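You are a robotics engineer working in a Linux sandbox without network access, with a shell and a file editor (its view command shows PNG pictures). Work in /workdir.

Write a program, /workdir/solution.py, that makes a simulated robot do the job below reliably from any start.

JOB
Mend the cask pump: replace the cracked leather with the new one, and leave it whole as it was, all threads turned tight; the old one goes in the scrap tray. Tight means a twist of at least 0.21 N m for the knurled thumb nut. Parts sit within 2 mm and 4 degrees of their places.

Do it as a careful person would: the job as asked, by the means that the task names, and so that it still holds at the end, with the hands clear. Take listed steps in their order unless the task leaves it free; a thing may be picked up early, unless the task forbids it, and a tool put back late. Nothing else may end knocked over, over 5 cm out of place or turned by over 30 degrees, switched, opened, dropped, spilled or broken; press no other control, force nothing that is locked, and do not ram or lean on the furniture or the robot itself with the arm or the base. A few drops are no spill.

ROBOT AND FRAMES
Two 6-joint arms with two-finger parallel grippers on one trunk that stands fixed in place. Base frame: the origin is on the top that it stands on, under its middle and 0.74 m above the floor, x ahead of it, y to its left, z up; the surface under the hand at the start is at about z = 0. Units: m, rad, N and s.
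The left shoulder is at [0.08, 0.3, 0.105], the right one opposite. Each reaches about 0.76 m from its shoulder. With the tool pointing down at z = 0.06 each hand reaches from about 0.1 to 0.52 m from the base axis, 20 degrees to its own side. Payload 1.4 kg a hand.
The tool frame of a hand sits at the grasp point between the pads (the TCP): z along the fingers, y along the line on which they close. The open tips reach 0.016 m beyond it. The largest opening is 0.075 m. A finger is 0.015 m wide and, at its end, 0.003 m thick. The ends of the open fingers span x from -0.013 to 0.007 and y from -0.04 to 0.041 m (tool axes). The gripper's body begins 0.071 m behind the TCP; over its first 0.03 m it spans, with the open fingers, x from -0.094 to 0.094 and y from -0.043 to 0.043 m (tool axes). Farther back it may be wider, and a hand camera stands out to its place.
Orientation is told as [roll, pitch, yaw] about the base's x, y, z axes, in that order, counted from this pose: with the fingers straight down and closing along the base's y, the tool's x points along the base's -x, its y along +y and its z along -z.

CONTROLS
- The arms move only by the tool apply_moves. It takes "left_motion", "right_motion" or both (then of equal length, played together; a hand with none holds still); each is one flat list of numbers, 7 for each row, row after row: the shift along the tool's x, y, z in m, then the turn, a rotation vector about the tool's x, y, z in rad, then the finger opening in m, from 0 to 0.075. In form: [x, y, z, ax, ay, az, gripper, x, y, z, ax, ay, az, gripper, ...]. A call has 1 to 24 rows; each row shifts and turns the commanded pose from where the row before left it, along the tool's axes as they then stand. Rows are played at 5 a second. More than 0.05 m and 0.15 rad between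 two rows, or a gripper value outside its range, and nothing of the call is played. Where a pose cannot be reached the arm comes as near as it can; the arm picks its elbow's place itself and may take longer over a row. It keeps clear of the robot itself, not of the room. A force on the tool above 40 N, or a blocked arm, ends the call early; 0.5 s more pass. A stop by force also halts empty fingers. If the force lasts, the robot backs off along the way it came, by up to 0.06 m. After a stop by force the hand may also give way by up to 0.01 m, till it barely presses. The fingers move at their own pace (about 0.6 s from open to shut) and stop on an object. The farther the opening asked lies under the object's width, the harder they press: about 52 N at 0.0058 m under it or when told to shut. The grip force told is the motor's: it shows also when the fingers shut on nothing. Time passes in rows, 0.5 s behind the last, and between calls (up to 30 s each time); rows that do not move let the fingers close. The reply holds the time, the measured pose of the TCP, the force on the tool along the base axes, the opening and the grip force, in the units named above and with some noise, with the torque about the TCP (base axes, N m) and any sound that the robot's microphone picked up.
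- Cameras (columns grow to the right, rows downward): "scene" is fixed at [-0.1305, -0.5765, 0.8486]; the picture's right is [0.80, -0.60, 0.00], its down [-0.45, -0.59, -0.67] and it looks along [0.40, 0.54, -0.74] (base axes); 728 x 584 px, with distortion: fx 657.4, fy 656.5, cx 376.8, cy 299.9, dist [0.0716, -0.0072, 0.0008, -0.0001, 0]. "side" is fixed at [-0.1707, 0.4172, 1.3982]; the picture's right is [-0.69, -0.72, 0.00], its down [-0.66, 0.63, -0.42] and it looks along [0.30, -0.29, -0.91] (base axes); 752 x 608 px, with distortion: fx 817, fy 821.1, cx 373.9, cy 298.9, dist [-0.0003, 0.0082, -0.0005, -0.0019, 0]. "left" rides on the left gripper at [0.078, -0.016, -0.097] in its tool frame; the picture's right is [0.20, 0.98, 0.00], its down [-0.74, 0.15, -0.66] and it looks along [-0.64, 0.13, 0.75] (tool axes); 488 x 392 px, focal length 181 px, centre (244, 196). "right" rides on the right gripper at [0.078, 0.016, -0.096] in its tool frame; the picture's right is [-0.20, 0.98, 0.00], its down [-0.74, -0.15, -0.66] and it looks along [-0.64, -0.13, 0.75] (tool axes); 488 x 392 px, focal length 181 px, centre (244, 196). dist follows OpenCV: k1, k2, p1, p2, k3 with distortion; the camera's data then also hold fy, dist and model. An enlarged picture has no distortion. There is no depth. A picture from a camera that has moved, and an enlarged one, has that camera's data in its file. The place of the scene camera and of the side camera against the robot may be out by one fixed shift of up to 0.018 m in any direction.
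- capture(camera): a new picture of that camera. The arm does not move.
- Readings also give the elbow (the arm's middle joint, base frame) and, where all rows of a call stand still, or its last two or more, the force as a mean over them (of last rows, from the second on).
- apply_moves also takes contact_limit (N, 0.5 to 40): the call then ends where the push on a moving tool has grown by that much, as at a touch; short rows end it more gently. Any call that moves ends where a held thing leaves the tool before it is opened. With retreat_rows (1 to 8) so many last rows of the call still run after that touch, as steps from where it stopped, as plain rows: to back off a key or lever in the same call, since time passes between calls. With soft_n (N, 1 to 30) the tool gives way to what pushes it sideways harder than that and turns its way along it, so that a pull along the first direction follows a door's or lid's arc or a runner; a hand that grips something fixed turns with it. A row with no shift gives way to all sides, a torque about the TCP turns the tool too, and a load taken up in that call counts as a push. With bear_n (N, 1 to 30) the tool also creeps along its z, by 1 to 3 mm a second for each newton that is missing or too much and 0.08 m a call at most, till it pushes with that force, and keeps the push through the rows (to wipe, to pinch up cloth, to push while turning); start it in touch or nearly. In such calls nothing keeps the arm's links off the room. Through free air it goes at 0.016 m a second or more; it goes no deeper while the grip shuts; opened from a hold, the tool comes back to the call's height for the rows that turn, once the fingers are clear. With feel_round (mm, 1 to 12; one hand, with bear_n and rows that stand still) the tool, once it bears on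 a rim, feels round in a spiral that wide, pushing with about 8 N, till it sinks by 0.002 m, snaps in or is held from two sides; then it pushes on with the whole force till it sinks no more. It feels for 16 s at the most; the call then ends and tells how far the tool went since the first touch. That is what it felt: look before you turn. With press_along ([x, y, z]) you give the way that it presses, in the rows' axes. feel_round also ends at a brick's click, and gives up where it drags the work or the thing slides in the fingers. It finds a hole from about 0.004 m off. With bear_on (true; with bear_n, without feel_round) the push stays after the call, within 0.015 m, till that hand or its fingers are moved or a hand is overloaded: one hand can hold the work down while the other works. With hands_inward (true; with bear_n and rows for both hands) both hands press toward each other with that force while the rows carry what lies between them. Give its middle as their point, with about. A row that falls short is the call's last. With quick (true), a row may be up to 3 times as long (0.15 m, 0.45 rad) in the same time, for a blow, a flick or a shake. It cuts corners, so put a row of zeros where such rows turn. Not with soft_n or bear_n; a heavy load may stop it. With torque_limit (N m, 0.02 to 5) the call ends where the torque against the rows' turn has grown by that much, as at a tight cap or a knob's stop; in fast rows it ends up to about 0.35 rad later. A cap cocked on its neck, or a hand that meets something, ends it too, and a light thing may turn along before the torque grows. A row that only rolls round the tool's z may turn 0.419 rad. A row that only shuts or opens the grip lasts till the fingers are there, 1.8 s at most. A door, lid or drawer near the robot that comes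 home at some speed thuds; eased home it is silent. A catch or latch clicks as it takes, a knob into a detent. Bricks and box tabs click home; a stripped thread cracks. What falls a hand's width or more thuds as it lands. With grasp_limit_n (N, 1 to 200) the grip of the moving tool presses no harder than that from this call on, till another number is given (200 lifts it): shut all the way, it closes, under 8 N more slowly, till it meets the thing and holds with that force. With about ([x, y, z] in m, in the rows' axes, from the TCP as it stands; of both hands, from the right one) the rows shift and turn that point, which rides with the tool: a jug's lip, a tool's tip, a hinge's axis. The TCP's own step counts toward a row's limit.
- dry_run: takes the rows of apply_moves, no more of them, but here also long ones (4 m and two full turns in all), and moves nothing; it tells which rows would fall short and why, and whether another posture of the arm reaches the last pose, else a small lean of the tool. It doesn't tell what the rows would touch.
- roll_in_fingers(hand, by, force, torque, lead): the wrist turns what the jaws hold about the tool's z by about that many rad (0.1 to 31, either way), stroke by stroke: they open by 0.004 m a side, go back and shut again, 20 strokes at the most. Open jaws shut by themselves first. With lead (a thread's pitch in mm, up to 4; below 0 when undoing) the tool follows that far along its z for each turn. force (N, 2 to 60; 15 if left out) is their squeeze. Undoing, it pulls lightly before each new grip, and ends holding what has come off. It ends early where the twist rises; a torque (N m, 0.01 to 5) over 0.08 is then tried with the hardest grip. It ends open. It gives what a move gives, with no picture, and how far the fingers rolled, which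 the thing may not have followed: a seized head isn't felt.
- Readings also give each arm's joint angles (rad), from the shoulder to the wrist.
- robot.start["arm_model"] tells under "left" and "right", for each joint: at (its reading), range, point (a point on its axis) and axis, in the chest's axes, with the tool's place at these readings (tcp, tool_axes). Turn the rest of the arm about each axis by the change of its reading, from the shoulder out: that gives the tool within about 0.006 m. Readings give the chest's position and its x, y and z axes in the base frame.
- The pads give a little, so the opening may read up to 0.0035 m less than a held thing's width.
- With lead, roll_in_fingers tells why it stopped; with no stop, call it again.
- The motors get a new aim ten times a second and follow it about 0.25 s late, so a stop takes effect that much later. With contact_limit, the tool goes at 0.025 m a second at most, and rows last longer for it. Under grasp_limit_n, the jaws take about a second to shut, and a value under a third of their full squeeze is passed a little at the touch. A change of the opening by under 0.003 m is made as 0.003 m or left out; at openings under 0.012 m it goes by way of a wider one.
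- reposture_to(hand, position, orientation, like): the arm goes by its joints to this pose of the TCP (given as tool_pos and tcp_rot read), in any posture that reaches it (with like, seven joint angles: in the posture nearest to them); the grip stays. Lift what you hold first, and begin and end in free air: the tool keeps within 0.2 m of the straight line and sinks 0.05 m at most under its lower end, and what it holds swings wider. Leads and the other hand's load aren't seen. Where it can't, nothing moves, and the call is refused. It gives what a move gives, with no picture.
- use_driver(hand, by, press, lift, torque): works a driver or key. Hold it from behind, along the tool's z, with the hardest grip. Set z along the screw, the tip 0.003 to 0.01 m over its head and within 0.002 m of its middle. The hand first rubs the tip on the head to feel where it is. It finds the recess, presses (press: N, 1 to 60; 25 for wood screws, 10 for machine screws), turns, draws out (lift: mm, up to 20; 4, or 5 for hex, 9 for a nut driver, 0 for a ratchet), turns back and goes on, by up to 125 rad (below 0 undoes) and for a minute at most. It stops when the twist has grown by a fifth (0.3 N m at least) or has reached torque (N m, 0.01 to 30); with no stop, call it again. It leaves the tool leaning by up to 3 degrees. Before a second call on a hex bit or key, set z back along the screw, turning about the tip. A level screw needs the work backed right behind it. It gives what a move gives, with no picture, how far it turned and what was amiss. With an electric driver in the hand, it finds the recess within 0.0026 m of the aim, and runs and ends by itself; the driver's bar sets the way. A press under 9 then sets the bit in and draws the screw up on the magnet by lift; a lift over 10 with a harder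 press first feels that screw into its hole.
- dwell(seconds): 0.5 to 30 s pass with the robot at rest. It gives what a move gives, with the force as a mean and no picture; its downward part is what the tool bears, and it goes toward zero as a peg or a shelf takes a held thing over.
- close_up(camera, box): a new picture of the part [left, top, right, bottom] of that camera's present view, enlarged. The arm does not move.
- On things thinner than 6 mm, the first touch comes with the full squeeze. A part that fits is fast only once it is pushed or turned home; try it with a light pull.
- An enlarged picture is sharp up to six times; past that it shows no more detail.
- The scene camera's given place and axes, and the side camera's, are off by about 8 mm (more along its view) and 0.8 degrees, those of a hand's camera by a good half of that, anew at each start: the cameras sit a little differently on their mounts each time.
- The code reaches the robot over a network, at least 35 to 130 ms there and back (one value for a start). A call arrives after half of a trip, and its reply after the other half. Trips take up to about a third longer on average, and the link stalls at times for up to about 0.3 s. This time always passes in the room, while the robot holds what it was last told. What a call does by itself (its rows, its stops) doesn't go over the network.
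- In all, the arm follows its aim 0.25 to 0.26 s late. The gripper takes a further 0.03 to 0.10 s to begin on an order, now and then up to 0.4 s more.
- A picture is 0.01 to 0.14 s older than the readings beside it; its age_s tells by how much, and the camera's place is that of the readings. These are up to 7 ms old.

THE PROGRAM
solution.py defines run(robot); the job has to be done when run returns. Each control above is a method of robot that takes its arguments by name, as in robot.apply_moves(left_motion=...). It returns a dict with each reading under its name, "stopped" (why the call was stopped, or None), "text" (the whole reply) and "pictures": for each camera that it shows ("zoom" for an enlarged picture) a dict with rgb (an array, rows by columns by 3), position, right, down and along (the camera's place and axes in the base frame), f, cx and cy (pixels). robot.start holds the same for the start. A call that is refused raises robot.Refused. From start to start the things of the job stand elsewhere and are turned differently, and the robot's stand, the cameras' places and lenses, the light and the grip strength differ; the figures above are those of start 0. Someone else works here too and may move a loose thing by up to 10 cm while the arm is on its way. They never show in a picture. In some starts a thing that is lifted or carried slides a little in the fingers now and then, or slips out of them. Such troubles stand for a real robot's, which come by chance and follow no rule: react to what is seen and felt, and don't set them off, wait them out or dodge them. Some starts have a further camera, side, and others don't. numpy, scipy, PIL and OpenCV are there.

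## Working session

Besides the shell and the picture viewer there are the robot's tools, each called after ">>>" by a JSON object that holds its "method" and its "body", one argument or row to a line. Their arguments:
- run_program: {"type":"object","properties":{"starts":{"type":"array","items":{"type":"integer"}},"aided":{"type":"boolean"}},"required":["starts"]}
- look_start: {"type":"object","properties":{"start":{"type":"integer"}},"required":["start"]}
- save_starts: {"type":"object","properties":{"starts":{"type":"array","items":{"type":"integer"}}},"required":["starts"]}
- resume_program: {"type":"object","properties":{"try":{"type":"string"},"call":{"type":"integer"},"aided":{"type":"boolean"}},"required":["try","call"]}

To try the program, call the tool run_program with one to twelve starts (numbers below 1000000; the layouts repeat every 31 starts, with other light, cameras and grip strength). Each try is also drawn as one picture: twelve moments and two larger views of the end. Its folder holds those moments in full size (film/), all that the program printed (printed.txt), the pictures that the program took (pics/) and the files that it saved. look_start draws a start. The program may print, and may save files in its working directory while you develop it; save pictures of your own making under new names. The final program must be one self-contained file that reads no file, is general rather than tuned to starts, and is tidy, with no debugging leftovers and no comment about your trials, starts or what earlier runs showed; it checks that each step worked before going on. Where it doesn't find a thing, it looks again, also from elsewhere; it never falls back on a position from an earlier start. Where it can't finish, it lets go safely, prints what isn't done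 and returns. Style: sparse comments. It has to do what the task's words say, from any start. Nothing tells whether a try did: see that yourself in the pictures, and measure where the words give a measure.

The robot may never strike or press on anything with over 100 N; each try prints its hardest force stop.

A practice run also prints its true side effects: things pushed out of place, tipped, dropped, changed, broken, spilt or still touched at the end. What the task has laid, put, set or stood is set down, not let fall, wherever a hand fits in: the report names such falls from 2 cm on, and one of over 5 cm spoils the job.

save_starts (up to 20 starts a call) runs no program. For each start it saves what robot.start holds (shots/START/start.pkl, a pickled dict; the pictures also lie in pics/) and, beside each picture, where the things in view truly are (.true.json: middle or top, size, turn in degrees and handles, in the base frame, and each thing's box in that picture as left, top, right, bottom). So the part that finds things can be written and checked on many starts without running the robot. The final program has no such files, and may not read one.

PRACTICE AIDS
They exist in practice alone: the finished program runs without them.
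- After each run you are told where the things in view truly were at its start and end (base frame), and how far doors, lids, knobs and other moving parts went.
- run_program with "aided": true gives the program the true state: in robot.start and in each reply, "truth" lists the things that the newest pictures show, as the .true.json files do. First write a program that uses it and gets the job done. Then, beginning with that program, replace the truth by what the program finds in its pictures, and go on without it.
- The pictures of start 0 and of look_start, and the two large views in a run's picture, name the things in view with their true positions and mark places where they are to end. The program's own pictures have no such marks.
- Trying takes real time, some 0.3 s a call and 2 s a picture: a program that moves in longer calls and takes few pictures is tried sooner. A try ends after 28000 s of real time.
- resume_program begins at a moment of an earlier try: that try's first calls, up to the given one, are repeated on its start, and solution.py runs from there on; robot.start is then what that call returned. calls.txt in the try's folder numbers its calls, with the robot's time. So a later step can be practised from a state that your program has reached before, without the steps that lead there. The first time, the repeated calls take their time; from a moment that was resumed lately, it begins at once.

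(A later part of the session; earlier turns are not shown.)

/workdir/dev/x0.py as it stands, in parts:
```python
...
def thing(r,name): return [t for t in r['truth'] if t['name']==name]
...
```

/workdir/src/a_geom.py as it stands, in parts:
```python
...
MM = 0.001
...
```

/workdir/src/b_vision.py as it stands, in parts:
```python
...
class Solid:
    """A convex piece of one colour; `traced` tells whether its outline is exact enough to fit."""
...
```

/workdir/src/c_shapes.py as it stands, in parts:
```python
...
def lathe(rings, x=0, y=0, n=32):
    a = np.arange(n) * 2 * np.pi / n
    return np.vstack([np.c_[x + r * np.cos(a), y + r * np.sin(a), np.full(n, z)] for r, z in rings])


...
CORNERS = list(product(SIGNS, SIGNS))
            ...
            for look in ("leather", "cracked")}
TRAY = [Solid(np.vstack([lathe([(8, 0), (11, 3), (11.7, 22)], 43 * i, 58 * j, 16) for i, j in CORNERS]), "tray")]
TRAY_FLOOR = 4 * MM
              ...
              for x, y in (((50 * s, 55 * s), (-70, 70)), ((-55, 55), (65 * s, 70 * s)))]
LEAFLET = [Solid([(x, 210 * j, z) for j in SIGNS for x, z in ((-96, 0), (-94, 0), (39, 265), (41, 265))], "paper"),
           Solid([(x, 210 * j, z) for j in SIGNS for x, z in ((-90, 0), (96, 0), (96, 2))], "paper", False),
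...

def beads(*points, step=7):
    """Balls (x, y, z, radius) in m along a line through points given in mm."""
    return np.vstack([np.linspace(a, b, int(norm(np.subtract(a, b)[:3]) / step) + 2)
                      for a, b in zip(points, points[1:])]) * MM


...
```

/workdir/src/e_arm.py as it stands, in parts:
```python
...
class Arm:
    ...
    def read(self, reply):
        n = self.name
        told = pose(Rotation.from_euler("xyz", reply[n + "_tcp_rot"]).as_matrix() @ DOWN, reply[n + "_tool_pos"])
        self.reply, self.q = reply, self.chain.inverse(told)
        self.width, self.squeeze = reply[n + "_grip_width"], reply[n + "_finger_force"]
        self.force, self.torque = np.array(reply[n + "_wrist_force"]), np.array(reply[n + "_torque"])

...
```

```bash
cd /workdir && cat src/f_world.py dev/harness.py dev/build.py
```

```text
# ---------------------------------------------------------------- the things and the room between them

TIP = shift(-0.0057, 0, -0.0125)
APPROACH = shift(0, 0, -0.035)


def standing(sigma, turn=1e-4):
    """The doubt about a thing that stands on a level top."""
    return spread(sigma, sigma, 0.0003, 0.003, 0.003, turn)


class Thing:
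    """`T` is its pose in the pump's frame or, while `hand` holds it, in that tool's."""

    def __init__(self, name, solids, T=None, width=0.0, grip_z=0.0, weight=0.0):
        self.name, self.solids, self.T, self.hand = name, solids, T, None
        self.width, self.grip_z, self.weight = width, grip_z, weight
        self.opening = min(width + 0.014, OPEN)
        self.points = np.vstack([solid.points[::3] for solid in solids])

    def pose(self):
        return self.T if self.hand is None else self.hand.tool() @ self.T

    def grasp(self, azimuth, tilt):
        """The tool's pose in the thing's frame."""
        return aimed((0, 0, self.grip_z), azimuth, tilt) @ TIP

    def play(self, sigma):
        """The doubt about a held thing: it slides along the pads and swings between them."""
        grip = inv(self.T) @ inv(TIP)
        J = np.array([gap(np.eye(4), grip @ nudge(x) @ inv(grip)) for x in np.eye(6) * 1e-6]).T / 1e-6
        return J @ spread(sigma, 0.0005, sigma, 0.006 + 4 * sigma, 25 * sigma, 0.006 + 4 * sigma) @ J.T

    def give(self, hand):
        self.T = self.pose() if hand is None else inv(hand.tool()) @ self.pose()
        if self.hand:
            self.hand.payload = 0.0
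        if hand:
            hand.payload = self.weight
        self.hand = hand


def distance(balls, solids, T, enough):
    P = apply(inv(T), balls[:, :3])
    for solid in solids:
        near = np.linalg.norm(P - solid.middle, axis=1) - balls[:, 3] < solid.radius + enough
        if near.any():
            enough = min(enough, ((P[near] @ solid.planes[:, :3].T + solid.planes[:, 3]).max(1) - balls[near, 3]).min())
    return enough


class World:
    def __init__(self, robot):
        self.robot = robot
        self.arms = [Arm(robot, name) for name in ("left", "right")]
        self.base = Thing("pump", BASE, np.eye(4))
        self.barrel = Thing("barrel", BARREL, shift(z=FLANGE_Z), 0.054, 0.095, 3.0)
        self.nuts = [Thing("nut", NUT, shift(0, s * STUD_Y, NUT_Z), 0.027, 0.008) for s in SIGNS]
        self.old = Thing("cracked leather", LEATHERS["cracked"], None, 0.021, 0.01)
        self.new = Thing("new leather", LEATHERS["leather"], None, 0.021, 0.01)
        self.tray, self.leaflet, self.mast = Thing("tray", TRAY), Thing("leaflet", LEAFLET), Thing("mast", MAST)

    def known(self):
        things = [self.base, self.barrel, *self.nuts, self.old, self.new, self.tray, self.leaflet, self.mast]
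        return [thing for thing in things if thing.T is not None]

    def other(self, arm):
        return self.arms[arm is self.arms[0]]

    def room(self, arm, joints, width=None, ignore=None, enough=0.04):
        """The least distance from an arm, and from what it holds, to everything else."""
        hand, links = arm.balls(joints, width)
        rest = np.vstack([*self.other(arm).balls(), links[:3], links[:1] - [0, 0, 0.06, 0]])
        for thing in self.known():
            if thing.hand is arm and thing is not ignore:
                points = apply(arm.tool(joints=joints) @ thing.T, thing.points)
                hand = np.vstack([hand, np.c_[points, np.zeros(len(points))]])
        least = min(enough, (hand[:, 2] - hand[:, 3]).min(), (cdist(hand[:, :3], rest[:, :3]) - hand[:, 3:] - rest[:, 3]).min() - 0.02,
                    (cdist(links[:, :3], rest[:-4, :3]) - links[:, 3:] - rest[:-4, 3]).min() - 0.02)
        balls = np.vstack([hand, links[3:]])
        for thing in self.known():
            if thing.hand is not arm and thing is not ignore:
                extra = 0.015 if thing in (self.leaflet, self.mast) else 0.0
                least = distance(balls, TRAY_WALLS if thing is self.tray else thing.solids, thing.pose(), least + extra) - extra
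        return least

    def ease(self, arm, poses, width=None, ignore=None, enough=0.005):
        """From 0 to 1, how freely an arm takes all these poses; below 0 it can't."""
        joints = [arm.solve(T) for T in poses]
        reach = min((joint_room(q - arm.error[6:12]) - 0.06) / 0.4 for q in joints)
        if reach <= 0:
            return -1.0
        room = min(self.room(arm, q, width, ignore, enough) for q in joints) / enough
        return min(reach, 1.0) * room if room > 0 else -1.0

    def route(self, arm, goal):
        start = arm.joints()
        ends = [(q, self.room(arm, q) - 0.003) for q in (start, goal)]
        rng = np.random.default_rng(0)

        def leg(a, b):
            path = np.linspace(a, b, int(norm((b - a) * LEVERS) / 0.012) + 2)[1:]
            for q in path[rng.permutation(len(path))]:
                need = min(wish, *(room + wish * 6 * norm((q - end) * LEVERS) for end, room in ends))
                if self.room(arm, q) < need:
                    return None
            return list(path)

        for wish in (0.025, 0.012, 0.004):
            path = leg(start, goal)
            if path:
                return path
            reached = ([(start, [])], [(goal, [])])
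            for k in range(240):
                wide = 0.1 + k / 300
                via = start + (goal - start) * rng.uniform() + wide * (rng.normal(size=6) * 0.6 + [0, -0.7, 0, 0, 0, 0])
                if joint_room(via) < 0.1:
                    continue
                for side in (0, 1):
                    path = leg(reached[side][0][0], via)
                    if path:
                        reached[side].append((via, path))
                        far, rest = min(reached[1 - side], key=lambda r: norm((r[0] - via) * LEVERS))
                        link = leg(via, far)
                        if link:
                            whole = [reached[side][0][0], *path, *link, *rest[::-1], reached[1 - side][0][0]]
                            return whole[::-1] if side else whole
        raise Trouble(f"no free way for the {arm.name} arm")

    def travel(self, arm, T):
        for _ in range(3):
            path = self.route(arm, arm.solve(T))
            if arm.follow(path[:2] + path[2:-2:2] + path[-2:]):
                return
        raise Trouble(f"the {arm.name} arm is blocked")

    def look(self, arm, doubts=None, focus=None):
        """Corrects the arm's error and the poses of the doubted things by a picture; tells whether they were seen."""
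        doubts = doubts or {}
        picture = arm.picture(focus)
        kept = 0.9 * np.exp(-norm((arm.q - arm.seen_at) * LEVERS) / 0.03)
        fade = np.r_[np.ones(12), [kept] * 6]
        arm.error, arm.doubt, arm.seen_at = arm.error * fade, arm.doubt * np.outer(fade, fade), arm.q
        arm.doubt[12:, 12:] += LOCAL_DOUBT * (1 - kept ** 2)
        things = [self.base, *doubts, *(t for t in self.known() if t not in doubts and t not in (self.base, self.leaflet))]
        poses = [thing.T if thing.hand is arm else thing.pose() for thing in things]

        def build(x):
            hand, camera = inv(arm.mount), inv(arm.tool(arm.error + x[:18]) @ arm.mount)
            return [(thing.solids, (hand if thing.hand is arm else camera)
                     @ (T @ nudge(x[12 + 6 * k:]) if thing in doubts else T))
                    for k, (thing, T) in enumerate(zip(things, poses))] + arm.hand_scene()

        fit = Fit(picture, build, block_diag(arm.doubt, *doubts.values()), 1 + len(doubts))
        seen = all(fit.quality(k + 1) > 0.5 for k in range(len(doubts)))
        seen &= fit.quality(0) > 0.5 or (bool(doubts) and (fit.line.thing == 0).sum() < 30)
        log_look(arm, fit, doubts, seen)
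        if seen:
            arm.error, arm.doubt = arm.error + fit.x[:18], fit.cov[:18, :18]
            for k, thing in enumerate(doubts):
                thing.T = thing.T @ nudge(fit.x[18 + 6 * k:])
        return seen
import pickle,base64,time,zlib,traceback
np.set_printoptions(precision=1,suppress=True,linewidth=190)
class Spy:
    def __init__(s,r): s.r=r;s.n=0;s.truth={};s.start=r.start;s.Refused=r.Refused;s.t=0
    def __getattr__(s,k):
        def f(**kw):
            s.n+=1;o=getattr(s.r,k)(**kw);s.t=o.get('t',s.t)
            if k in('capture','close_up'): s.truth=o.get('truth',[])
            else:
                x=[l for l in o['text'].split('\n') if not l.startswith(('left','right','chest','t:','stop'))]
                if x and k=='apply_moves': log('TEXT',x)
            return o
        return f
def log(*a): print(f'[{SPY.n} {SPY.t:.0f}s]',*a)
def log_look(arm,fit,doubts,seen):
    s=''
    for k,t in enumerate(doubts):
        s+=f' | {t.name} q{fit.quality(k+1):.2f}/{(fit.line.thing==k+1).sum()} {fit.x[18+6*k:24+6*k]*1000}'
        if SPY.truth and JOB.C is not None:
            P=inv(fit.scene[0][1])@fit.scene[k+1][1];V=np.vstack([x.points for x in t.solids]);c=apply(P,(V.min(0)+V.max(0))/2)
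            tr=[x for x in SPY.truth if t.name in x['name'] and 'centre' in x]
            if tr:
                x=min(tr,key=lambda x:norm(x['centre']-JOB.C-c));s+=f" err{(c+JOB.C-x['centre'])*1000} tilt {lean(P)/DEG:.1f}/{x['tilt']}"
    if doubts or not seen or norm(gap(arm.tool(),arm.tool(arm.error+fit.x[:18]))[:3])>.0015:
        log('look',arm.name[0],'OK' if seen else 'FAIL',f'q{fit.quality():.2f}/{(fit.line.thing==0).sum()}',gap(arm.tool(),arm.tool(arm.error+fit.x[:18]))[:3]*1000,s)
    if doubts or not seen:
        im=cv2.resize(fit.line.picture.rgb[...,::-1],None,fx=1.5,fy=1.5)
        for uv,h in zip(fit.line.uv,fit.hits): cv2.circle(im,tuple(((uv+.5)*1.5).astype(int).tolist()),1,(0,255,0) if h else (0,0,255),-1)
        cv2.imwrite(f'fit{SPY.n:04d}.jpg',im[::-1,::-1])
def state(job):
    T={k:(t.T,t.hand and t.hand.name) for k,t in enumerate([job.barrel,*job.nuts,job.old,job.new,job.tray,job.leaflet,job.mast])}
    A=[{k:v for k,v in vars(a).items() if k not in('robot','chain','wide','reply')} for a in job.arms]
    S={k:v for k,v in SPY.start.items() if k!='pictures'};S['pictures']={k:{**v,'rgb':np.zeros_like(v['rgb'])} for k,v in SPY.start['pictures'].items()}
    return dict(T=T,A=A,S=S,n=SPY.n,X={k:getattr(job,k) for k in('C','cameras') if hasattr(job,k)})
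def aided_survey(job):
    g=lambda n:[t for t in SPY.start['truth'] if t['name']==n]
    n=g('knurled thumb nut');C=np.array(g('pump barrel')[0]['centre'])+[.018,0,0];C[2]=0
    job.C=C
    if not AIDED: return
    for t,name in((job.new,'new leather'),(job.tray,'scrap tray'),(job.leaflet,'leaflet')):
        x=g(name)[0];t.T=shift(*(x['centre']-C)[:2])@spin((x['yaw']+90)*DEG)
    job.mast.T=shift(*-C)
    for a in job.arms: a.origin=shift(*-C);a.take_command();log('mount',a.find_mount())
def run(robot):
    global SPY,JOB
    SPY=Spy(robot);first=0
    if RESUME:
        first,st=RESUME[0],pickle.loads(zlib.decompress(base64.b64decode(RESUME[1])));SPY.start=st['S'];SPY.n=st['n']
        JOB=job=Job(SPY);vars(job).update(st['X'])
        for a,d in zip(job.arms,st['A']): vars(a).update(d)
        for k,t in enumerate([job.barrel,*job.nuts,job.old,job.new,job.tray,job.leaflet,job.mast]):
            t.T=st['T'][k][0];t.hand={a.name:a for a in job.arms}.get(st['T'][k][1])
    else:
        JOB=job=Job(SPY);job.C=None
        if 'truth' in SPY.start: aided_survey(job)
    try:
        for k,step in enumerate(job.steps()):
            if k<first: continue
            if k>LAST: break
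            log('STEP',k,f'cpu {time.process_time():.0f}');step()
            open(f'state{k+1}.pkl','wb').write(zlib.compress(pickle.dumps(state(job))))
        log('ALL DONE')
    except Trouble as e:
        log('TROUBLE',e,[f'{f.name}:{f.lineno}' for f in traceback.extract_tb(e.__traceback__)])
# usage: build.py [aided] [last=N] [resume=run:step]
import sys,glob,base64,pickle,zlib
o=dict(a.split('=') if '=' in a else (a,1) for a in sys.argv[1:])
s=''.join(open(f).read() for f in sorted(glob.glob('src/[a-z]_*.py')))+open('dev/harness.py').read()
R=None
if 'resume' in o:
    r,k=o['resume'].split(':');b=open(f'runs/{r}/state{k}.pkl','rb').read();R=(int(k),base64.b64encode(b));print('resume at call',pickle.loads(zlib.decompress(b))['n'])
s+=f"\nRESUME={R!r}\nAIDED={'aided' in o}\nLAST={o.get('last',99)}\n"
if 'extra' in o: s+=open(o['extra']).read()
open('solution.py','w').write(s)
```

```bash
cd /workdir && cat src/h_job.py dev/lib.py
```

```text
# ---------------------------------------------------------------- the job

AROUND = np.arange(-180, 180, 15) * DEG
NUT_TILT, PITCH, THREAD = 52 * DEG, 1.25 * MM, 7.5 * MM
TIGHT = 0.36
BARREL_TILTS, LEATHER_TILTS = np.array([45, 55, 65]) * DEG, np.array([20, 30, 40]) * DEG


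class Lost(Trouble):
    """A thing isn't where it was thought to be."""


def raised(T, height):
    return shift(z=height) @ T


def box_round(thing, margin):
    points = apply(thing.pose(), thing.points)
    return np.array(list(product(*zip(points.min(0) - margin, points.max(0) + margin))))


class Job(World):
    def rest(self, arm):
        arm.set_grip(0.04)
        self.travel(arm, arm.tool(joints=np.array([-0.25, -0.55, 1.9, 0.9, np.pi / 2, 0])))

    def face(self, arm, point, distance, room):
        """Brings the hand's camera to look at a point."""
        sight = shift(*-apply(arm.mount, np.array([0, -0.38, 0.925]) * distance))
        poses = [aimed(point, azimuth, tilt * DEG) @ sight for tilt in (40, 25, 55, 10) for azimuth in AROUND]
        eases = [self.ease(arm, [T], enough=room) for T in poses]
        if max(eases) < 0:
            raise Trouble(f"the {arm.name} hand finds no place to look from")
        self.travel(arm, poses[int(np.argmax(eases))])

    def pick(self, arm, thing, grasp):
        arm.set_grip(thing.opening)
        self.travel(arm, thing.T @ grasp @ APPROACH)
        if not self.look(arm, {thing: standing(0.006, 0.05)}):
            raise Lost(f"the {thing.name} isn't seen")
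        arm.move(thing.T @ grasp @ APPROACH)
        arm.move(raised(thing.T @ grasp, 0.003), 0.006)
        if not self.look(arm, {thing: standing(0.0015, 0.02)}, box_round(thing, 0.03)):
            self.withdraw(arm)
            raise Lost(f"the {thing.name} isn't between the fingers")
        self.grip(arm, thing, thing.T @ grasp)

    def grip(self, arm, thing, T):
        arm.move(T)
        arm.settle(T)
        arm.set_grip(thing.width - 0.012)
        if abs(arm.width - thing.width + 0.001) > 0.0035:
            log("width", arm.width)
            arm.set_grip(thing.opening)
            self.withdraw(arm)
            raise Lost(f"the fingers missed the {thing.name}")
        thing.give(arm)

    def release(self, thing):
        arm = thing.hand
        thing.give(None)
        arm.set_grip(thing.opening)

    def withdraw(self, arm):
        arm.move(raised(arm.tool(), 0.004), rest=0)
        arm.move(arm.tool() @ APPROACH, 0.008)

    def lift(self, thing, height):
        arm = thing.hand
        arm.move(raised(arm.tool(), height), 0.003)
        self.check_hold(thing)

    def check_hold(self, thing):
        if thing.hand.width < thing.width - 0.008:
            self.release(thing)
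            raise Lost(f"the {thing.name} slipped out")

    def best_place(self, arm, thing, grasp, places, height):
        eases = [self.ease(arm, [P @ grasp, raised(P @ grasp, height), P @ grasp @ APPROACH], thing.opening, thing)
                 for P in places]
        return max(eases), places[int(np.argmax(eases))]

    def choose(self, thing, places, tilts, height):
        """The arm and grasp that suit both where a thing is and where it goes."""
        options = []
        for arm, tilt in product(self.arms, tilts):
            takes = sorted(((self.best_place(arm, thing, thing.grasp(azimuth, tilt), [thing.T], height)[0], azimuth)
                            for azimuth in AROUND), reverse=True)
            for ease, azimuth in takes[:5 if thing is self.barrel else 1]:
                if ease > 0:
                    grasp = thing.grasp(azimuth, tilt)
                    options.append((ease * self.best_place(arm, thing, grasp, places, height)[0], arm, grasp))
        ease, arm, grasp = max(options, key=lambda option: option[0], default=(0, None, None))
        if ease <= 0:
            raise Trouble(f"no hand can move the {thing.name}")
        log("choose", thing.name, arm.name, round(ease, 2), round(heading(grasp[:3, 2]) / DEG), round(180 - lean(grasp) / DEG))
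        return arm, grasp

    def hover(self, thing, place, height):
        """Brings a held thing over its place and finds how it sits in the fingers."""
        arm = thing.hand
        self.travel(arm, raised(place, height) @ inv(thing.T))
        self.check_hold(thing)
        self.look(arm, {thing: thing.play(0.002)})

    def put(self, thing, places, height):
        arm = thing.hand
        place = self.best_place(arm, thing, inv(thing.T), places, height)[1]
        self.hover(thing, place, height)
        T = place @ inv(thing.T)
        arm.move(raised(T, 0.007), 0.005)
        self.look(arm, {thing: thing.play(0.001)}, box_round(thing, 0.03))
        T = place @ inv(thing.T)
        arm.settle(raised(T, 0.006), 0.0006)
        arm.move(raised(T, -0.002), 0.002)
        log("put", thing.name, gap(place, thing.pose()) * 1000, arm.force)
        self.release(thing)
        thing.T = shift(*gap(place, thing.T)[:2]) @ place
        self.withdraw(arm)
        if not self.look(arm, {thing: standing(0.002, 0.02)}, box_round(thing, 0.03)):
            raise Lost(f"the {thing.name} doesn't stand where it was put")

    def carry(self, thing, places, tilts, height):
        arm, grasp = self.choose(thing, places, tilts, height)
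        self.pick(arm, thing, grasp)
        self.lift(thing, height)
        self.put(thing, places, height)
        return arm

    def stroke_range(self, nut, stud):
        """The arm that can best turn a nut on this stud, and the azimuths between which it does."""
        azimuths = np.arange(-180, 180, 5) * DEG
        options = []
        for arm in self.arms:
            eases = [self.best_place(arm, nut, nut.grasp(azimuth, NUT_TILT), [stud], 0.02)[0] for azimuth in azimuths]
            for first, count in product(range(len(azimuths)), range(6, 20)):
                least = np.roll(eases, -first)[:count + 1].min()
                options.append((count * np.cbrt(least), arm, azimuths[first], azimuths[first] + count * 5 * DEG))
        score, *best = max(options, key=lambda option: option[0])
        if score <= 0:
            raise Trouble("no hand can turn the nut")
        log("strokes", best[0].name, round(best[1] / DEG), round(best[2] / DEG), round(score, 1))
        return best

    def turn(self, nut, axis, angle, rise, **options):
        """Turns the held nut about its stud; gives the twist that it then takes, clockwise."""
        arm, start = nut.hand, nut.pose()
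        start[:3, 3] = axis[:3, 3]
        parts = np.linspace(0, 1, int(abs(angle) / (7 * DEG)) + 4)[1:]
        arm.follow([arm.solve(raised(start, rise * t) @ spin(angle * t) @ inv(nut.T)) for t in parts], 0, **options)
        return (arm.torque + np.cross(arm.tool()[:3, 3] - axis[:3, 3], arm.force))[2]

    def regrip(self, nut, axis, azimuth):
        arm = nut.hand
        self.release(nut)
        nut.T = axis
        back = np.linspace(azimuth + wrap(heading(arm.tool()[:3, 2]) - azimuth), azimuth, 13)
        arm.follow([arm.solve(raised(axis, 0.003) @ nut.grasp(a, NUT_TILT)) for a in back])
        self.look(arm)
        self.grip(arm, nut, axis @ nut.grasp(azimuth, NUT_TILT))

    def comes_off(self, nut, axis):
        arm = nut.hand
        arm.move(raised(arm.tool(), axis[2, 3] + 0.008 - nut.pose()[2, 3]), 0.003)
        log("pull", gap(axis, nut.pose())[:3] * 1000, arm.force)
        return nut.pose()[2, 3] > axis[2, 3] + 0.0045

    def unscrew(self, nut, stud):
        arm, low, high = self.stroke_range(nut, stud)
        self.pick(arm, nut, nut.grasp(low, NUT_TILT))
        axis = stud
        for _ in range(int(2 * THREAD / PITCH * 2 * np.pi / (high - low))):
            twist = self.turn(nut, axis, high - low, 0.0025)
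            log("un", round(twist, 2), gap(stud, nut.pose())[:3] * 1000, arm.force)
            axis = raised(stud, min(axis[2, 3] - stud[2, 3] + PITCH * (high - low) / (2 * np.pi), THREAD))
            if axis[2, 3] > stud[2, 3] + THREAD - 0.2 * MM or nut.pose()[2, 3] > axis[2, 3] + 0.002:
                if self.comes_off(nut, axis):
                    self.lift(nut, 0.01)
                    return arm
                arm.move(raised(arm.tool(), axis[2, 3] - nut.pose()[2, 3]))
            self.regrip(nut, axis, low)
        raise Trouble("a nut doesn't come off")

    def set_on_stud(self, nut, stud, azimuth):
        arm = nut.hand
        place = stud @ spin(azimuth - heading(inv(nut.T)[:3, 2]))
        above = STUD_TOP - NUT_Z + 0.003
        self.hover(nut, place, above + 0.008)
        for _ in range(8):
            arm.move(raised(place, above) @ inv(nut.T), 0.003)
            self.look(arm, {nut: nut.play(0.001)}, box_round(nut, 0.022) - [0, 0, 0.015])
            arm.settle(raised(place, above - 0.001) @ inv(nut.T), 0.0005, point=nut.T)
            log("above", gap(place, nut.pose()) * 1000)
            arm.move(raised(place, THREAD - 0.003) @ inv(nut.T), 0.002)
            log("on", gap(place, nut.pose()) * 1000, arm.force)
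            if nut.pose()[2, 3] < NUT_Z + THREAD + 0.0025:
                return
        raise Trouble("a nut doesn't go over its stud")

    def screw_on(self, nut, stud):
        arm, low, high = self.stroke_range(nut, stud)
        eases = [self.best_place(arm, nut, nut.grasp(a, NUT_TILT), [nut.T], 0.01)[0] for a in AROUND]
        self.pick(arm, nut, nut.grasp(AROUND[np.argmax(eases)], NUT_TILT))
        self.lift(nut, 0.01)
        self.set_on_stud(nut, stud, high)
        axis, idle = raised(stud, THREAD), []
        for _ in range(int(2 * THREAD / PITCH * 2 * np.pi / (high - low))):
            parts = 1 if axis[2, 3] > NUT_Z + 0.6 * MM else int((high - low) / (12 * DEG))
            for _ in range(parts):
                twist = self.turn(nut, raised(axis, -0.001), (low - high) / parts, -0.001 / parts, torque_limit=0.5)
                axis = raised(stud, max(axis[2, 3] - NUT_Z + PITCH * (low - high) / parts / (2 * np.pi), 0))
                log("on", round(twist, 2), gap(stud, nut.pose())[:3] * 1000, arm.force, round(axis[2, 3] * 1000, 1))
                idle.append(twist)
                if twist - np.median(idle[:12]) > TIGHT:
                    self.release(nut)
                    nut.T = stud
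                    self.withdraw(arm)
                    return arm
            self.regrip(nut, axis, high)
        raise Trouble("a nut doesn't get tight")

    def barrel_places(self):
        """Free places on the table near the pump that keep the arms' ways open."""
        feet = [apply(arm.stand(arm.error), arm.chain.foot) for arm in self.arms]
        ways = [np.linspace(foot, np.zeros(3), 20) for foot in feet]
        for thing in (self.tray, self.new):
            ways.append(np.linspace(min(feet, key=lambda foot: norm(foot - thing.T[:3, 3])), thing.T[:3, 3], 20))
        ways, places = np.vstack(ways), []
        for x, y in sorted(product(np.arange(-0.3, 0.31, 0.03), repeat=2), key=norm):
            ball = np.array([[x, y, 0.01, 0.1]])
            if cdist(ball[:, :3], ways).min() > 0.13 and all(
                    distance(ball, t.solids, t.T, 0.1) > 0.03 * (t is self.leaflet) for t in self.known() if t is not self.barrel):
                foot = min(feet, key=lambda foot: norm(foot - ball[0, :3]))
                places += [shift(x, y) @ spin(heading(ball[0, :3] - foot) + turn * DEG) for turn in (-30, 0, 30)]
        return places[:36]

    def refit_barrel(self):
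        barrel, place = self.barrel, shift(z=FLANGE_Z)
        above = STUD_TOP - FLANGE_Z + 0.003
        arm, grasp = self.choose(barrel, [place], BARREL_TILTS, 0.035)
        self.pick(arm, barrel, grasp)
        self.lift(barrel, 0.02)
        self.hover(barrel, place, 0.035)
        watcher = self.other(arm)
        self.face(watcher, [0, 0, 0.09], 0.24, 0.02)
        for _ in range(8):
            for sigma in (0.002, 0.0007):
                self.look(watcher, {barrel: spread([sigma] * 3, [sigma * 12] * 3)})
                T = raised(place, above) @ inv(barrel.T)
                arm.move(T, 0.003)
                arm.settle(T, 0.0005, point=barrel.T)
                log("above", gap(place, barrel.pose()) * 1000, arm.force, (arm.aim - arm.q) * 1000)
            arm.move(raised(T, -above - 0.003), 0.002)
            log("down", gap(place, barrel.pose()) * 1000, arm.force)
            if barrel.pose()[2, 3] < FLANGE_Z + 0.003:
                self.release(barrel)
                barrel.T = place
                self.withdraw(arm)
                return
            arm.move(T, 0.003)
        raise Trouble("the barrel doesn't go over the studs")

    def steps(self):
        studs = [shift(0, s * STUD_Y, NUT_Z) for s in SIGNS]

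        def greet():
            for arm in self.arms:
                self.rest(arm)
            for arm in self.arms:
                for distance, room in ((0.3, 0.07), (0.22, 0.03)):
                    self.face(arm, [0, 0, 0.07], distance, room)
                    self.look(arm, {self.barrel: standing(0.0005, 0.005)})
                self.rest(arm)

        def off(k):
            arm = self.unscrew(self.nuts[k], studs[k])
            self.put(self.nuts[k], [shift(x, SIGNS[k] * y, BOARD_TOP) @ spin(a) for x, y in ((-0.025, 0.083), (-0.043, 0.062)) for a in AROUND], 0.012)
            self.rest(arm)

        def barrel_off():
            arm = self.carry(self.barrel, self.barrel_places(), BARREL_TILTS, 0.035)
            self.rest(arm)

        def scrap():
            self.old.T = shift(z=SEAT_Z)
            self.rest(self.carry(self.old, [raised(self.tray.T, TRAY_FLOOR) @ spin(a) for a in AROUND], LEATHER_TILTS, 0.032))

        def renew():
            self.rest(self.carry(self.new, [shift(z=SEAT_Z) @ spin(a) for a in AROUND], LEATHER_TILTS, 0.032))

        def barrel_on():
            self.refit_barrel()
            for arm in self.arms:
                self.rest(arm)

        def on(k):
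            self.rest(self.screw_on(self.nuts[k], studs[k]))

        return [greet, lambda: off(0), lambda: off(1), barrel_off, scrap, renew, barrel_on, lambda: on(0), lambda: on(1)]
import glob,json,pickle,time
for f in sorted(glob.glob('src/[a-z]_*.py')): exec(open(f).read())
_s=open('dev/pm.py').read();exec(_s[_s.index('def draw'):_s.index('FG=dict')])
np.set_printoptions(precision=1,suppress=True,linewidth=190)
log=lambda *a:None
log_look=log
```

View /workdir/start0/pics/000_scene.png

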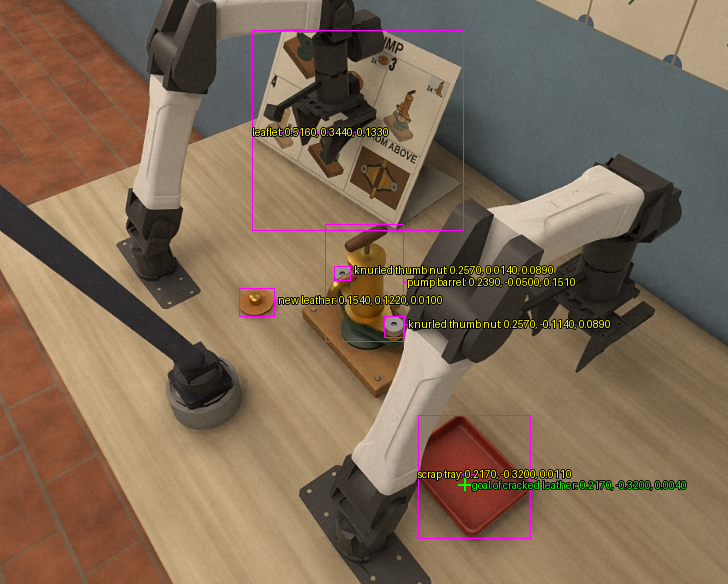

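```bash
cd /workdir && ls runs | tail -8; cat runs/019_start15/printed.txt; cat dev/mont.py; sed -n '/def draw/,/FG=dict/p' dev/pm.py; cat shots/15/pics/000_scene.true.json | head -c 2500; ls shots/15 shots/15/pics
```

```text
013_start16
014_start15
015_start15
016_start0
016_start15
017_start15
018_start15
019_start15
[616 0s] STEP 4 cpu 0
[616 0s] choose cracked leather right 1.0 60 40
[619 886s] look r OK q0.94/217 [ 0.8 -0.5 -0.3]  | cracked leather q1.00/31 [0.3 0.3 0.  0.  0.  0.1] err[ 0.3  0.3 -0.2] tilt 0.0/0
[622 889s] look r OK q0.94/313 [ 0.4 -0.1 -0.7]  | cracked leather q0.82/49 [ 0.1  0.2  0.   0.  -0.  -0. ] err[ 0.3  0.5 -0.2] tilt 0.0/0
[630 903s] look r OK q0.00/0 [-0.  0.  0.]  | cracked leather q0.56/54 [  0.2   0.4   0.8 -16.2  10.3   0. ] err[-0.4 -2.6 -1.1] tilt 1.5/1
[632 905s] look r FAIL q0.00/0 [-0.  0. -0.]  | cracked leather q0.15/8 [ 0.   0.   0.2  0.6 -0.3  0. ] err[-1.5 -0.9 -0.4] tilt 0.5/1
[637 911s] put cracked leather [ -3.9  -2.   -0.4 -12.1  13.5   0.5] [-1.5  1.   5.5]
[641 915s] look r FAIL q0.00/0 [-0.4  0.1 -0.4]  | cracked leather q0.15/11 [ 0.1  0.8  0.1  0.  -0.  -0. ] err[-0.  -3.2 -0.2] tilt 0.0/0
[641 915s] TROUBLE the cracked leather doesn't stand where it was put ['run:1176', 'scrap:1103', 'carry:944', 'put:938']
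import sys,cv2,numpy as np
# usage: mont.py out cols width files...
out,cols,w=sys.argv[1],int(sys.argv[2]),int(sys.argv[3])
import os;FLIP=os.environ.get("FLIP");ims=[]
for f in sys.argv[4:]:
    im=cv2.imread(f); im=im[::-1,::-1] if FLIP else im; h=int(w*0.8)
    im=cv2.resize(im,(w,h),interpolation=cv2.INTER_AREA if im.shape[1]>w else cv2.INTER_CUBIC)
    lab='/'.join(f.replace('runs/','').replace('pics/','').split('/')[-2:])[:-4]
    cv2.putText(im,lab,(3,14),0,0.45,(0,255,255),1); ims.append(im)
while len(ims)%cols: ims.append(ims[0]*0)
cv2.imwrite(out,np.vstack([np.hstack(ims[i:i+cols]) for i in range(0,len(ims),cols)]))
def draw(f,scale=1,flip=False):
    l=f.line;im=cv2.resize(l.picture.rgb[:,:,::-1].copy(),None,fx=scale,fy=scale,interpolation=cv2.INTER_CUBIC)
    for uv,h in zip(l.uv,f.hits):
        cv2.circle(im,tuple(int(v) for v in np.round(((uv+.5)*scale-.5)*8)),8,(0,255,0) if h else (255,0,255),-1,cv2.LINE_AA,3)
    return im[::-1,::-1].copy() if flip else im
def sheet(ims,cols,w,name='dev/m.png',labels=None):
    ims=[cv2.resize(i,(w,int(w*.8)),interpolation=cv2.INTER_AREA) for i in ims]
    if labels:
        for i,l in zip(ims,labels): cv2.putText(i,str(l),(3,15),0,0.5,(0,255,255),1)
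    while len(ims)%cols: ims.append(ims[0]*0)
    cv2.imwrite('/workdir/'+name,np.vstack([np.hstack(ims[i:i+cols]) for i in range(0,len(ims),cols)]))
def ba(G,free,make,views,rounds=(6,5,4,3,2.5,2,2),gs=3.0,verbose=True):
    """views: dict(pic,T0 (cam from body),prior,x,extra(scene),key,group). body pose = inv(nudge(x))@T0"""
    G=dict(G);G0=dict(G);n=len(free)
    groups={}
    for i,v in enumerate(views): groups.setdefault(v.get('group',i),[]).append(v)
    for reach in rounds:
        cache={};data=[]
        for gr in groups.values():
            A=[]
            for v in gr:
                key=v.get('key')
                if key not in cache:
                    raw=make(G,key);S=[Solid(*s) for s in raw]
                    D=[make({**G,k:G[k]+.01},key) for k in free]
                    cache[key]=S,[np.stack([(np.array(d[j][0],float)-np.array(raw[j][0],float))/.01*MM for d in D],1) for j in range(len(S))]
                S,dV=cache[key]
                build=lambda x:[(S,inv(nudge(x))@v['T0'])]+v.get('extra',[])
                x=gr[0]['x'];sc=build(x);l=Outline(v['pic'],sc,1);off,good=l.measure(reach)
                J=np.einsum('nic,nc->ni',l.flow(twists_of(build,x,1)),l.normal)
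                dX=np.zeros((len(off),n,3))
                for j in set(l.solid):
                    m=l.solid==j;r=l.rows[m];t=r[:,7,None,None]
                    dX[m]=((1-t)*dV[j][r[:,5].astype(int)]+t*dV[j][r[:,6].astype(int)])@sc[0][1][:3,:3].T
                X=l.X[:,None];Jg=np.einsum('nic,nc->ni',l.picture.f*(dX[...,:2]-X[...,:2]/X[...,2:]*dX[...,2:])/X[...,2:],l.normal)
                A.append((J,Jg,off,good));v['line']=l;v['off']=off;v['good']=good
            data.append([np.concatenate(a) for a in zip(*A)])
        dg=np.zeros(n);dxs=[np.zeros(6) for _ in data]
        for scale in np.geomspace(reach/2,max(reach/6,.5),6):
            H=np.eye(n)/gs**2;b=-H@np.array([G[k]-G0[k] for k in free]);back=[]
            for (J,Jg,off,good),dx,gr in zip(data,dxs,groups.values()):
                w=good/(1+((off-J@dx-Jg@dg)/scale)**2)/4;F=np.linalg.inv(gr[0]['prior'])
                Hi=np.linalg.inv(J.T@(J*w[:,None])+F);E=J.T@(Jg*w[:,None]);bi=J.T@(w*off)-F@gr[0]['x']
                H+=Jg.T@(Jg*w[:,None])-E.T@Hi@E;b+=Jg.T@(w*off)-E.T@Hi@bi;back.append((Hi,E,bi))
            dg=np.linalg.solve(H,b);dxs=[Hi@(bi-E@dg) for Hi,E,bi in back]
        for k,d in zip(free,dg): G[k]+=d
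        for gr,dx in zip(groups.values(),dxs):
            x=gr[0]['x']+dx
            for v in gr: v['x']=x
        allo=np.concatenate([d[2] for d in data]);allg=np.concatenate([d[3] for d in data])
        if verbose: print(reach,'hit',np.mean((abs(allo)<1.3)&(allg>.2)).round(3),'mad',np.median(abs(allo[allg>.2])).round(3))
    print({k:round(float(G[k]),2) for k in free})
    return G
class V:
    def __init__(s,v): s.line=v['line'];s.hits=(abs(v['off'])<1.3)&(v['good']>.2)
FG=dict(x0=4.76,x1=5.17,x2=5.2,x3=5.5,z0=15,z1=-12.7,z2=-50,z3=-62,t0=2.9,t1=7.6,t2=23.3,t3=24,b0=-7.5,b1=-30,b2=-62,zb=15.2,g0=0,gs=4)
{"time_s": 0.0, "things": [{"name": "new leather", "centre": [0.215, 0.193, 0.01], "size": [0.058, 0.058, 0.02], "yaw": -82.0, "tilt": 0, "foot_top_z": [0.0, 0.02], "box": [350, 306, 383, 334]}, {"name": "pump barrel", "centre": [0.289, 0.05, 0.151], "size": [0.154, 0.105, 0.152], "yaw": -90.0, "tilt": 0, "foot_top_z": [0.075, 0.228], "box": [422, 274, 490, 378]}, {"name": "knurled thumb nut", "centre": [0.307, 0.114, 0.089], "size": [0.028, 0.028, 0.017], "yaw": -90.0, "tilt": 0, "foot_top_z": [0.08, 0.097], "box": [429, 296, 446, 314]}, {"name": "knurled thumb nut", "centre": [0.307, -0.014, 0.089], "size": [0.028, 0.028, 0.017], "yaw": -90.0, "tilt": 0, "foot_top_z": [0.08, 0.097], "box": [471, 355, 491, 374]}, {"name": "scrap", "top": [0.267, -0.22, 0.004], "size": [0.132, 0.102], "yaw": -90.0}, {"name": "leaflet", "centre": [0.522, 0.403, 0.133], "size": [0.42, 0.193, 0.265], "yaw": -94.0, "tilt": 0, "foot_top_z": [0.0, 0.265], "box": [367, 7, 563, 277]}, {"name": "scrap tray", "centre": [0.267, -0.22, 0.011], "size": [0.14, 0.11, 0.022], "yaw": -90.0, "tilt": 0, "foot_top_z": [0.0, 0.022], "box": [473, 455, 548, 546]}]}shots/15:
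pics
start.pkl

shots/15/pics:
000_left.json
000_left.png
000_left.true.json
000_right.json
000_right.png
000_right.true.json
000_scene.json
000_scene.png
000_scene.true.json
000_side.json
000_side.png
000_side.true.json
```

```bash
cd /workdir && python - <<'E'
import re
p='src/c_shapes.py';s=open(p).read()
a=s.index('TRAY = [');b=s.index('LEAFLET = [')
s=s[:a]+'''TRAY_SKIN = np.vstack([lathe([(8, 0), (11, 3), (11.7, 22)], 43 * i, 58 * j) for i, j in CORNERS])
TRAY = [Solid(TRAY_SKIN[part], "tray") for part in (TRAY_SKIN[:, 0] > 49, TRAY_SKIN[:, 0] < -49, TRAY_SKIN[:, 1] > 64,
                                                    TRAY_SKIN[:, 1] < -64, TRAY_SKIN[:, 2] < 4)]
TRAY_FLOOR = 4 * MM
'''+s[b:]
s=s.replace('\n\n\n\ndef beads','\n\n\ndef beads')
open(p,'w').write(s)
p='src/f_world.py';s=open(p).read()
s=s.replace('TRAY_WALLS if thing is self.tray else thing.solids','thing.solids')
open(p,'w').write(s)
E
python dev/build.py aided resume=017_start15:4
```

```text
resume at call 616
```

>>> {"method": "resume_program", "body": {
  "try": "017_start15",
  "call": 616,
  "aided": true
}}

```text
start 15: the program ran to its end; ended at 1060 s after 123 calls; force stops 0; side effects: none; picture: runs/020_start15/film.png
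truly, at the start (base frame, m): new leather middle [0.215, 0.193, 0.01], turned -82.0 degrees; pump barrel middle [0.289, 0.05, 0.151], turned -90.0 degrees; knurled thumb nut middle [0.307, 0.114, 0.089], turned -90.0 degrees; knurled thumb nut middle [0.307, -0.014, 0.089], turned -90.0 degrees; scrap top [0.267, -0.22, 0.004], turned -90.0 degrees; leaflet middle [0.522, 0.403, 0.133], turned -94.0 degrees; scrap tray middle [0.267, -0.22, 0.011], turned -90.0 degrees
truly, at the end (base frame, m): 
d leather q0.79/85 [-0.8  0.4  0.   0.  -0.2 -0.1] err[-0.5 -1.8 -0.2] tilt 0.0/0
[648 925s] STEP 5 cpu 2
[648 925s] choose new leather left 0.97 15 30
[651 931s] look l OK q0.91/187 [ 0.5 -0.3  0.5]  | new leather q0.98/63 [ 1.2  0.5  0.  -0.   0.1  0. ] err[ 1.1  0.6 -0.2] tilt 0.0/0
[654 934s] look l OK q0.87/111 [-0.1 -1.   0.3]  | new leather q0.99/94 [ 0.1 -0.1 -0.   0.   0.1  0.1] err[ 1.3  0.5 -0.3] tilt 0.0/0
[662 947s] look l FAIL q0.97/219 [-1.4 -0.6 -0.3]  | new leather q0.50/62 [ 0.1  0.  -0.4 -3.2 11.4  0.1] err[ 3.2 -0.3 -1.8] tilt 1.3/1
[664 949s] look l FAIL q0.94/344 [-0.6  0.5 -0.4]  | new leather q0.36/96 [ 0.  -0.1 -0.4 -2.1  8.5  0.1] err[ 2.3 -0.8 -1.7] tilt 0.6/0
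[671 957s] put new leather [ 3.2 -2.6  4.6 -8.9 -7.1  1.1] [-0.7 -0.8 -0.1]
[675 961s] look l OK q0.94/315 [-0.8  0.2 -0.7]  | new leather q0.99/73 [-2.7 -1.2 -0.1  0.  -0.   0. ] err[ 0.4 -0.5 -0.3] tilt 0.0/0
[677 966s] STEP 6 cpu 4
[677 966s] choose barrel left 1.0 -30 55
[680 973s] look l OK q0.00/0 [-0.  -0.   0.2]  | barrel q0.98/150 [ -0.2   0.2  -0.    0.4  -0.  -14. ] err[ 1.3 -0.2  0.1] tilt 0.0/0
[683 976s] look l OK q0.00/0 [-0.1  0.  -0.2]  | barrel q0.91/173 [ 0.4 -0.1  0.   0.1 -0.1  0.1] err[ 1.6 -0.3  0.1] tilt 0.0/0
[694 991s] look l OK q0.20/13 [-0. -0. -0.]  | barrel q0.93/177 [  1.6  -0.3   1.  -10.1 -19.9   4.1] err[ 2.2 -0.8  1.8] tilt 2.4/3
[697 998s] look r OK q0.96/180 [ 0.4 -0.5  0.1]  | barrel q0.66/108 [-1.   0.9 -1.5 -1.5 -8.8 -0.6] err[0.5 0.3 0.2] tilt 2.0/2
[704 1005s] above [-0.6  2.2 14.9 20.  17.2  2.4] [ 1.2 -1.2 -5.3] [ 17.5 -57.8   5.3 -70.7  31.3   9.6]
[705 1005s] look r OK q0.85/180 [-0.3  0.  -0.4]  | barrel q0.64/124 [ 0.2 -0.3  0.2  1.   2.   0.5] err[0.4 0.3 0.4] tilt 1.6/1
[712 1013s] above [-0.8  2.  15.4 17.2 15.6  1.5] [ 2.1 -1.6 -5.1] [ 17.1 -53.7  -4.3 -68.8  31.9  -9.3]
[713 1016s] down [-0.7  3.  -0.1  9.6  7.1 -0.6] [-0.9  0.1  1.8]
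[720 1032s] STEP 7 cpu 7
[720 1032s] strokes left -100 -25 14.0
[723 1038s] look l OK q0.92/158 [ 0.  -0.1 -0. ]  | nut q0.96/23 [-0.2 -0.5  0.   0.   0.   0. ] err[ 0.   0.1 -0.2] tilt 0.0/0
[726 1041s] look l OK q0.85/261 [ 0.1  0.  -0.3]  | nut q0.85/52 [ 0.1  0.4 -0.  -0.  -0.   0.1] err[-0.   0.5 -0.2] tilt 0.0/0
[736 1054s] STOP left stopped in row 11 (left hand): the held thing left the tool; the commanded pose is now the measured one []
[739 1060s] TROUBLE the nut slipped out ['run:1175', '<lambda>:1115', 'on:1113', 'screw_on:1021', 'set_on_stud:1004', 'hover:919', 'check_hold:892']
```

```bash
cd /workdir && head -20 runs/020_start15/printed.txt; ls runs/020_start15; cd runs/020_start15; python ../../dev/mont.py ../../dev/m.png 3 560 fit0662.jpg fit0664.jpg fit0675.jpg fit0694.jpg fit0697.jpg fit0726.jpg; tail -18 calls.txt | cut -c1-200
```

```text
[616 0s] STEP 4 cpu 1
[616 0s] choose cracked leather right 1.0 60 40
[619 886s] look r OK q0.94/221 [ 0.8 -0.6 -0.4]  | cracked leather q0.90/30 [ 0.4  0.9  0.   0.  -0.  -0.2] err[ 0.4  0.9 -0.2] tilt 0.0/0
[622 889s] look r OK q0.98/312 [ 0.1  0.2 -0.5]  | cracked leather q0.92/49 [ 0.2 -0.2 -0.   0.  -0.  -0. ] err[ 0.5  0.7 -0.2] tilt 0.0/0
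[633 906s] look r OK q0.00/0 [-0.  0.  0.]  | cracked leather q0.52/50 [ -0.   -0.1  -0.7 -11.2   6.1   0. ] err[ 0.2 -2.7 -1.2] tilt 1.0/1
[635 908s] look r FAIL q0.00/0 [ 0.  0. -0.]  | cracked leather q0.50/68 [ 0.   0.  -0.  -7.4  5.3  0. ] err[ 0.6 -2.5 -1.2] tilt 0.9/1
[642 915s] put cracked leather [-2.9 -1.6 -0.6 -7.1 12.1  4.5] [-2.8  1.2  5.5]
[646 919s] look r OK q0.00/0 [-0.2 -0.  -0.3]  | cracked leather q0.79/85 [-0.8  0.4  0.   0.  -0.2 -0.1] err[-0.5 -1.8 -0.2] tilt 0.0/0
[648 925s] STEP 5 cpu 2
[648 925s] choose new leather left 0.97 15 30
[651 931s] look l OK q0.91/187 [ 0.5 -0.3  0.5]  | new leather q0.98/63 [ 1.2  0.5  0.  -0.   0.1  0. ] err[ 1.1  0.6 -0.2] tilt 0.0/0
[654 934s] look l OK q0.87/111 [-0.1 -1.   0.3]  | new leather q0.99/94 [ 0.1 -0.1 -0.   0.   0.1  0.1] err[ 1.3  0.5 -0.3] tilt 0.0/0
[662 947s] look l FAIL q0.97/219 [-1.4 -0.6 -0.3]  | new leather q0.50/62 [ 0.1  0.  -0.4 -3.2 11.4  0.1] err[ 3.2 -0.3 -1.8] tilt 1.3/1
[664 949s] look l FAIL q0.94/344 [-0.6  0.5 -0.4]  | new leather q0.36/96 [ 0.  -0.1 -0.4 -2.1  8.5  0.1] err[ 2.3 -0.8 -1.7] tilt 0.6/0
[671 957s] put new leather [ 3.2 -2.6  4.6 -8.9 -7.1  1.1] [-0.7 -0.8 -0.1]
[675 961s] look l OK q0.94/315 [-0.8  0.2 -0.7]  | new leather q0.99/73 [-2.7 -1.2 -0.1  0.  -0.   0. ] err[ 0.4 -0.5 -0.3] tilt 0.0/0
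[677 966s] STEP 6 cpu 4
[677 966s] choose barrel left 1.0 -30 55
[680 973s] look l OK q0.00/0 [-0.  -0.   0.2]  | barrel q0.98/150 [ -0.2   0.2  -0.    0.4  -0.  -14. ] err[ 1.3 -0.2  0.1] tilt 0.0/0
[683 976s] look l OK q0.00/0 [-0.1  0.  -0.2]  | barrel q0.91/173 [ 0.4 -0.1  0.   0.1 -0.1  0.1] err[ 1.6 -0.3  0.1] tilt 0.0/0
calls.txt
film
film.png
fit0619.jpg
fit0622.jpg
fit0633.jpg
fit0635.jpg
fit0646.jpg
fit0651.jpg
fit0654.jpg
fit0662.jpg
fit0664.jpg
fit0675.jpg
fit0680.jpg
fit0683.jpg
fit0694.jpg
fit0697.jpg
fit0705.jpg
fit0723.jpg
fit0726.jpg
pics
printed.txt
solution.py
state5.pkl
state6.pkl
state7.pkl
722 1037.6 s apply_moves
723 1037.7 s capture
724 1038.8 s apply_moves
725 1040.8 s apply_moves
726 1040.9 s close_up
727 1042.0 s apply_moves
728 1043.0 s apply_moves
729 1044.0 s apply_moves
730 1045.0 s apply_moves
731 1046.0 s apply_moves
732 1047.0 s apply_moves
733 1048.0 s apply_moves
734 1049.0 s apply_moves
735 1050.6 s apply_moves
736 1054.1 s apply_moves
737 1054.9 s reposture_to
738 1058.6 s apply_moves
739 1059.6 s apply_moves
```

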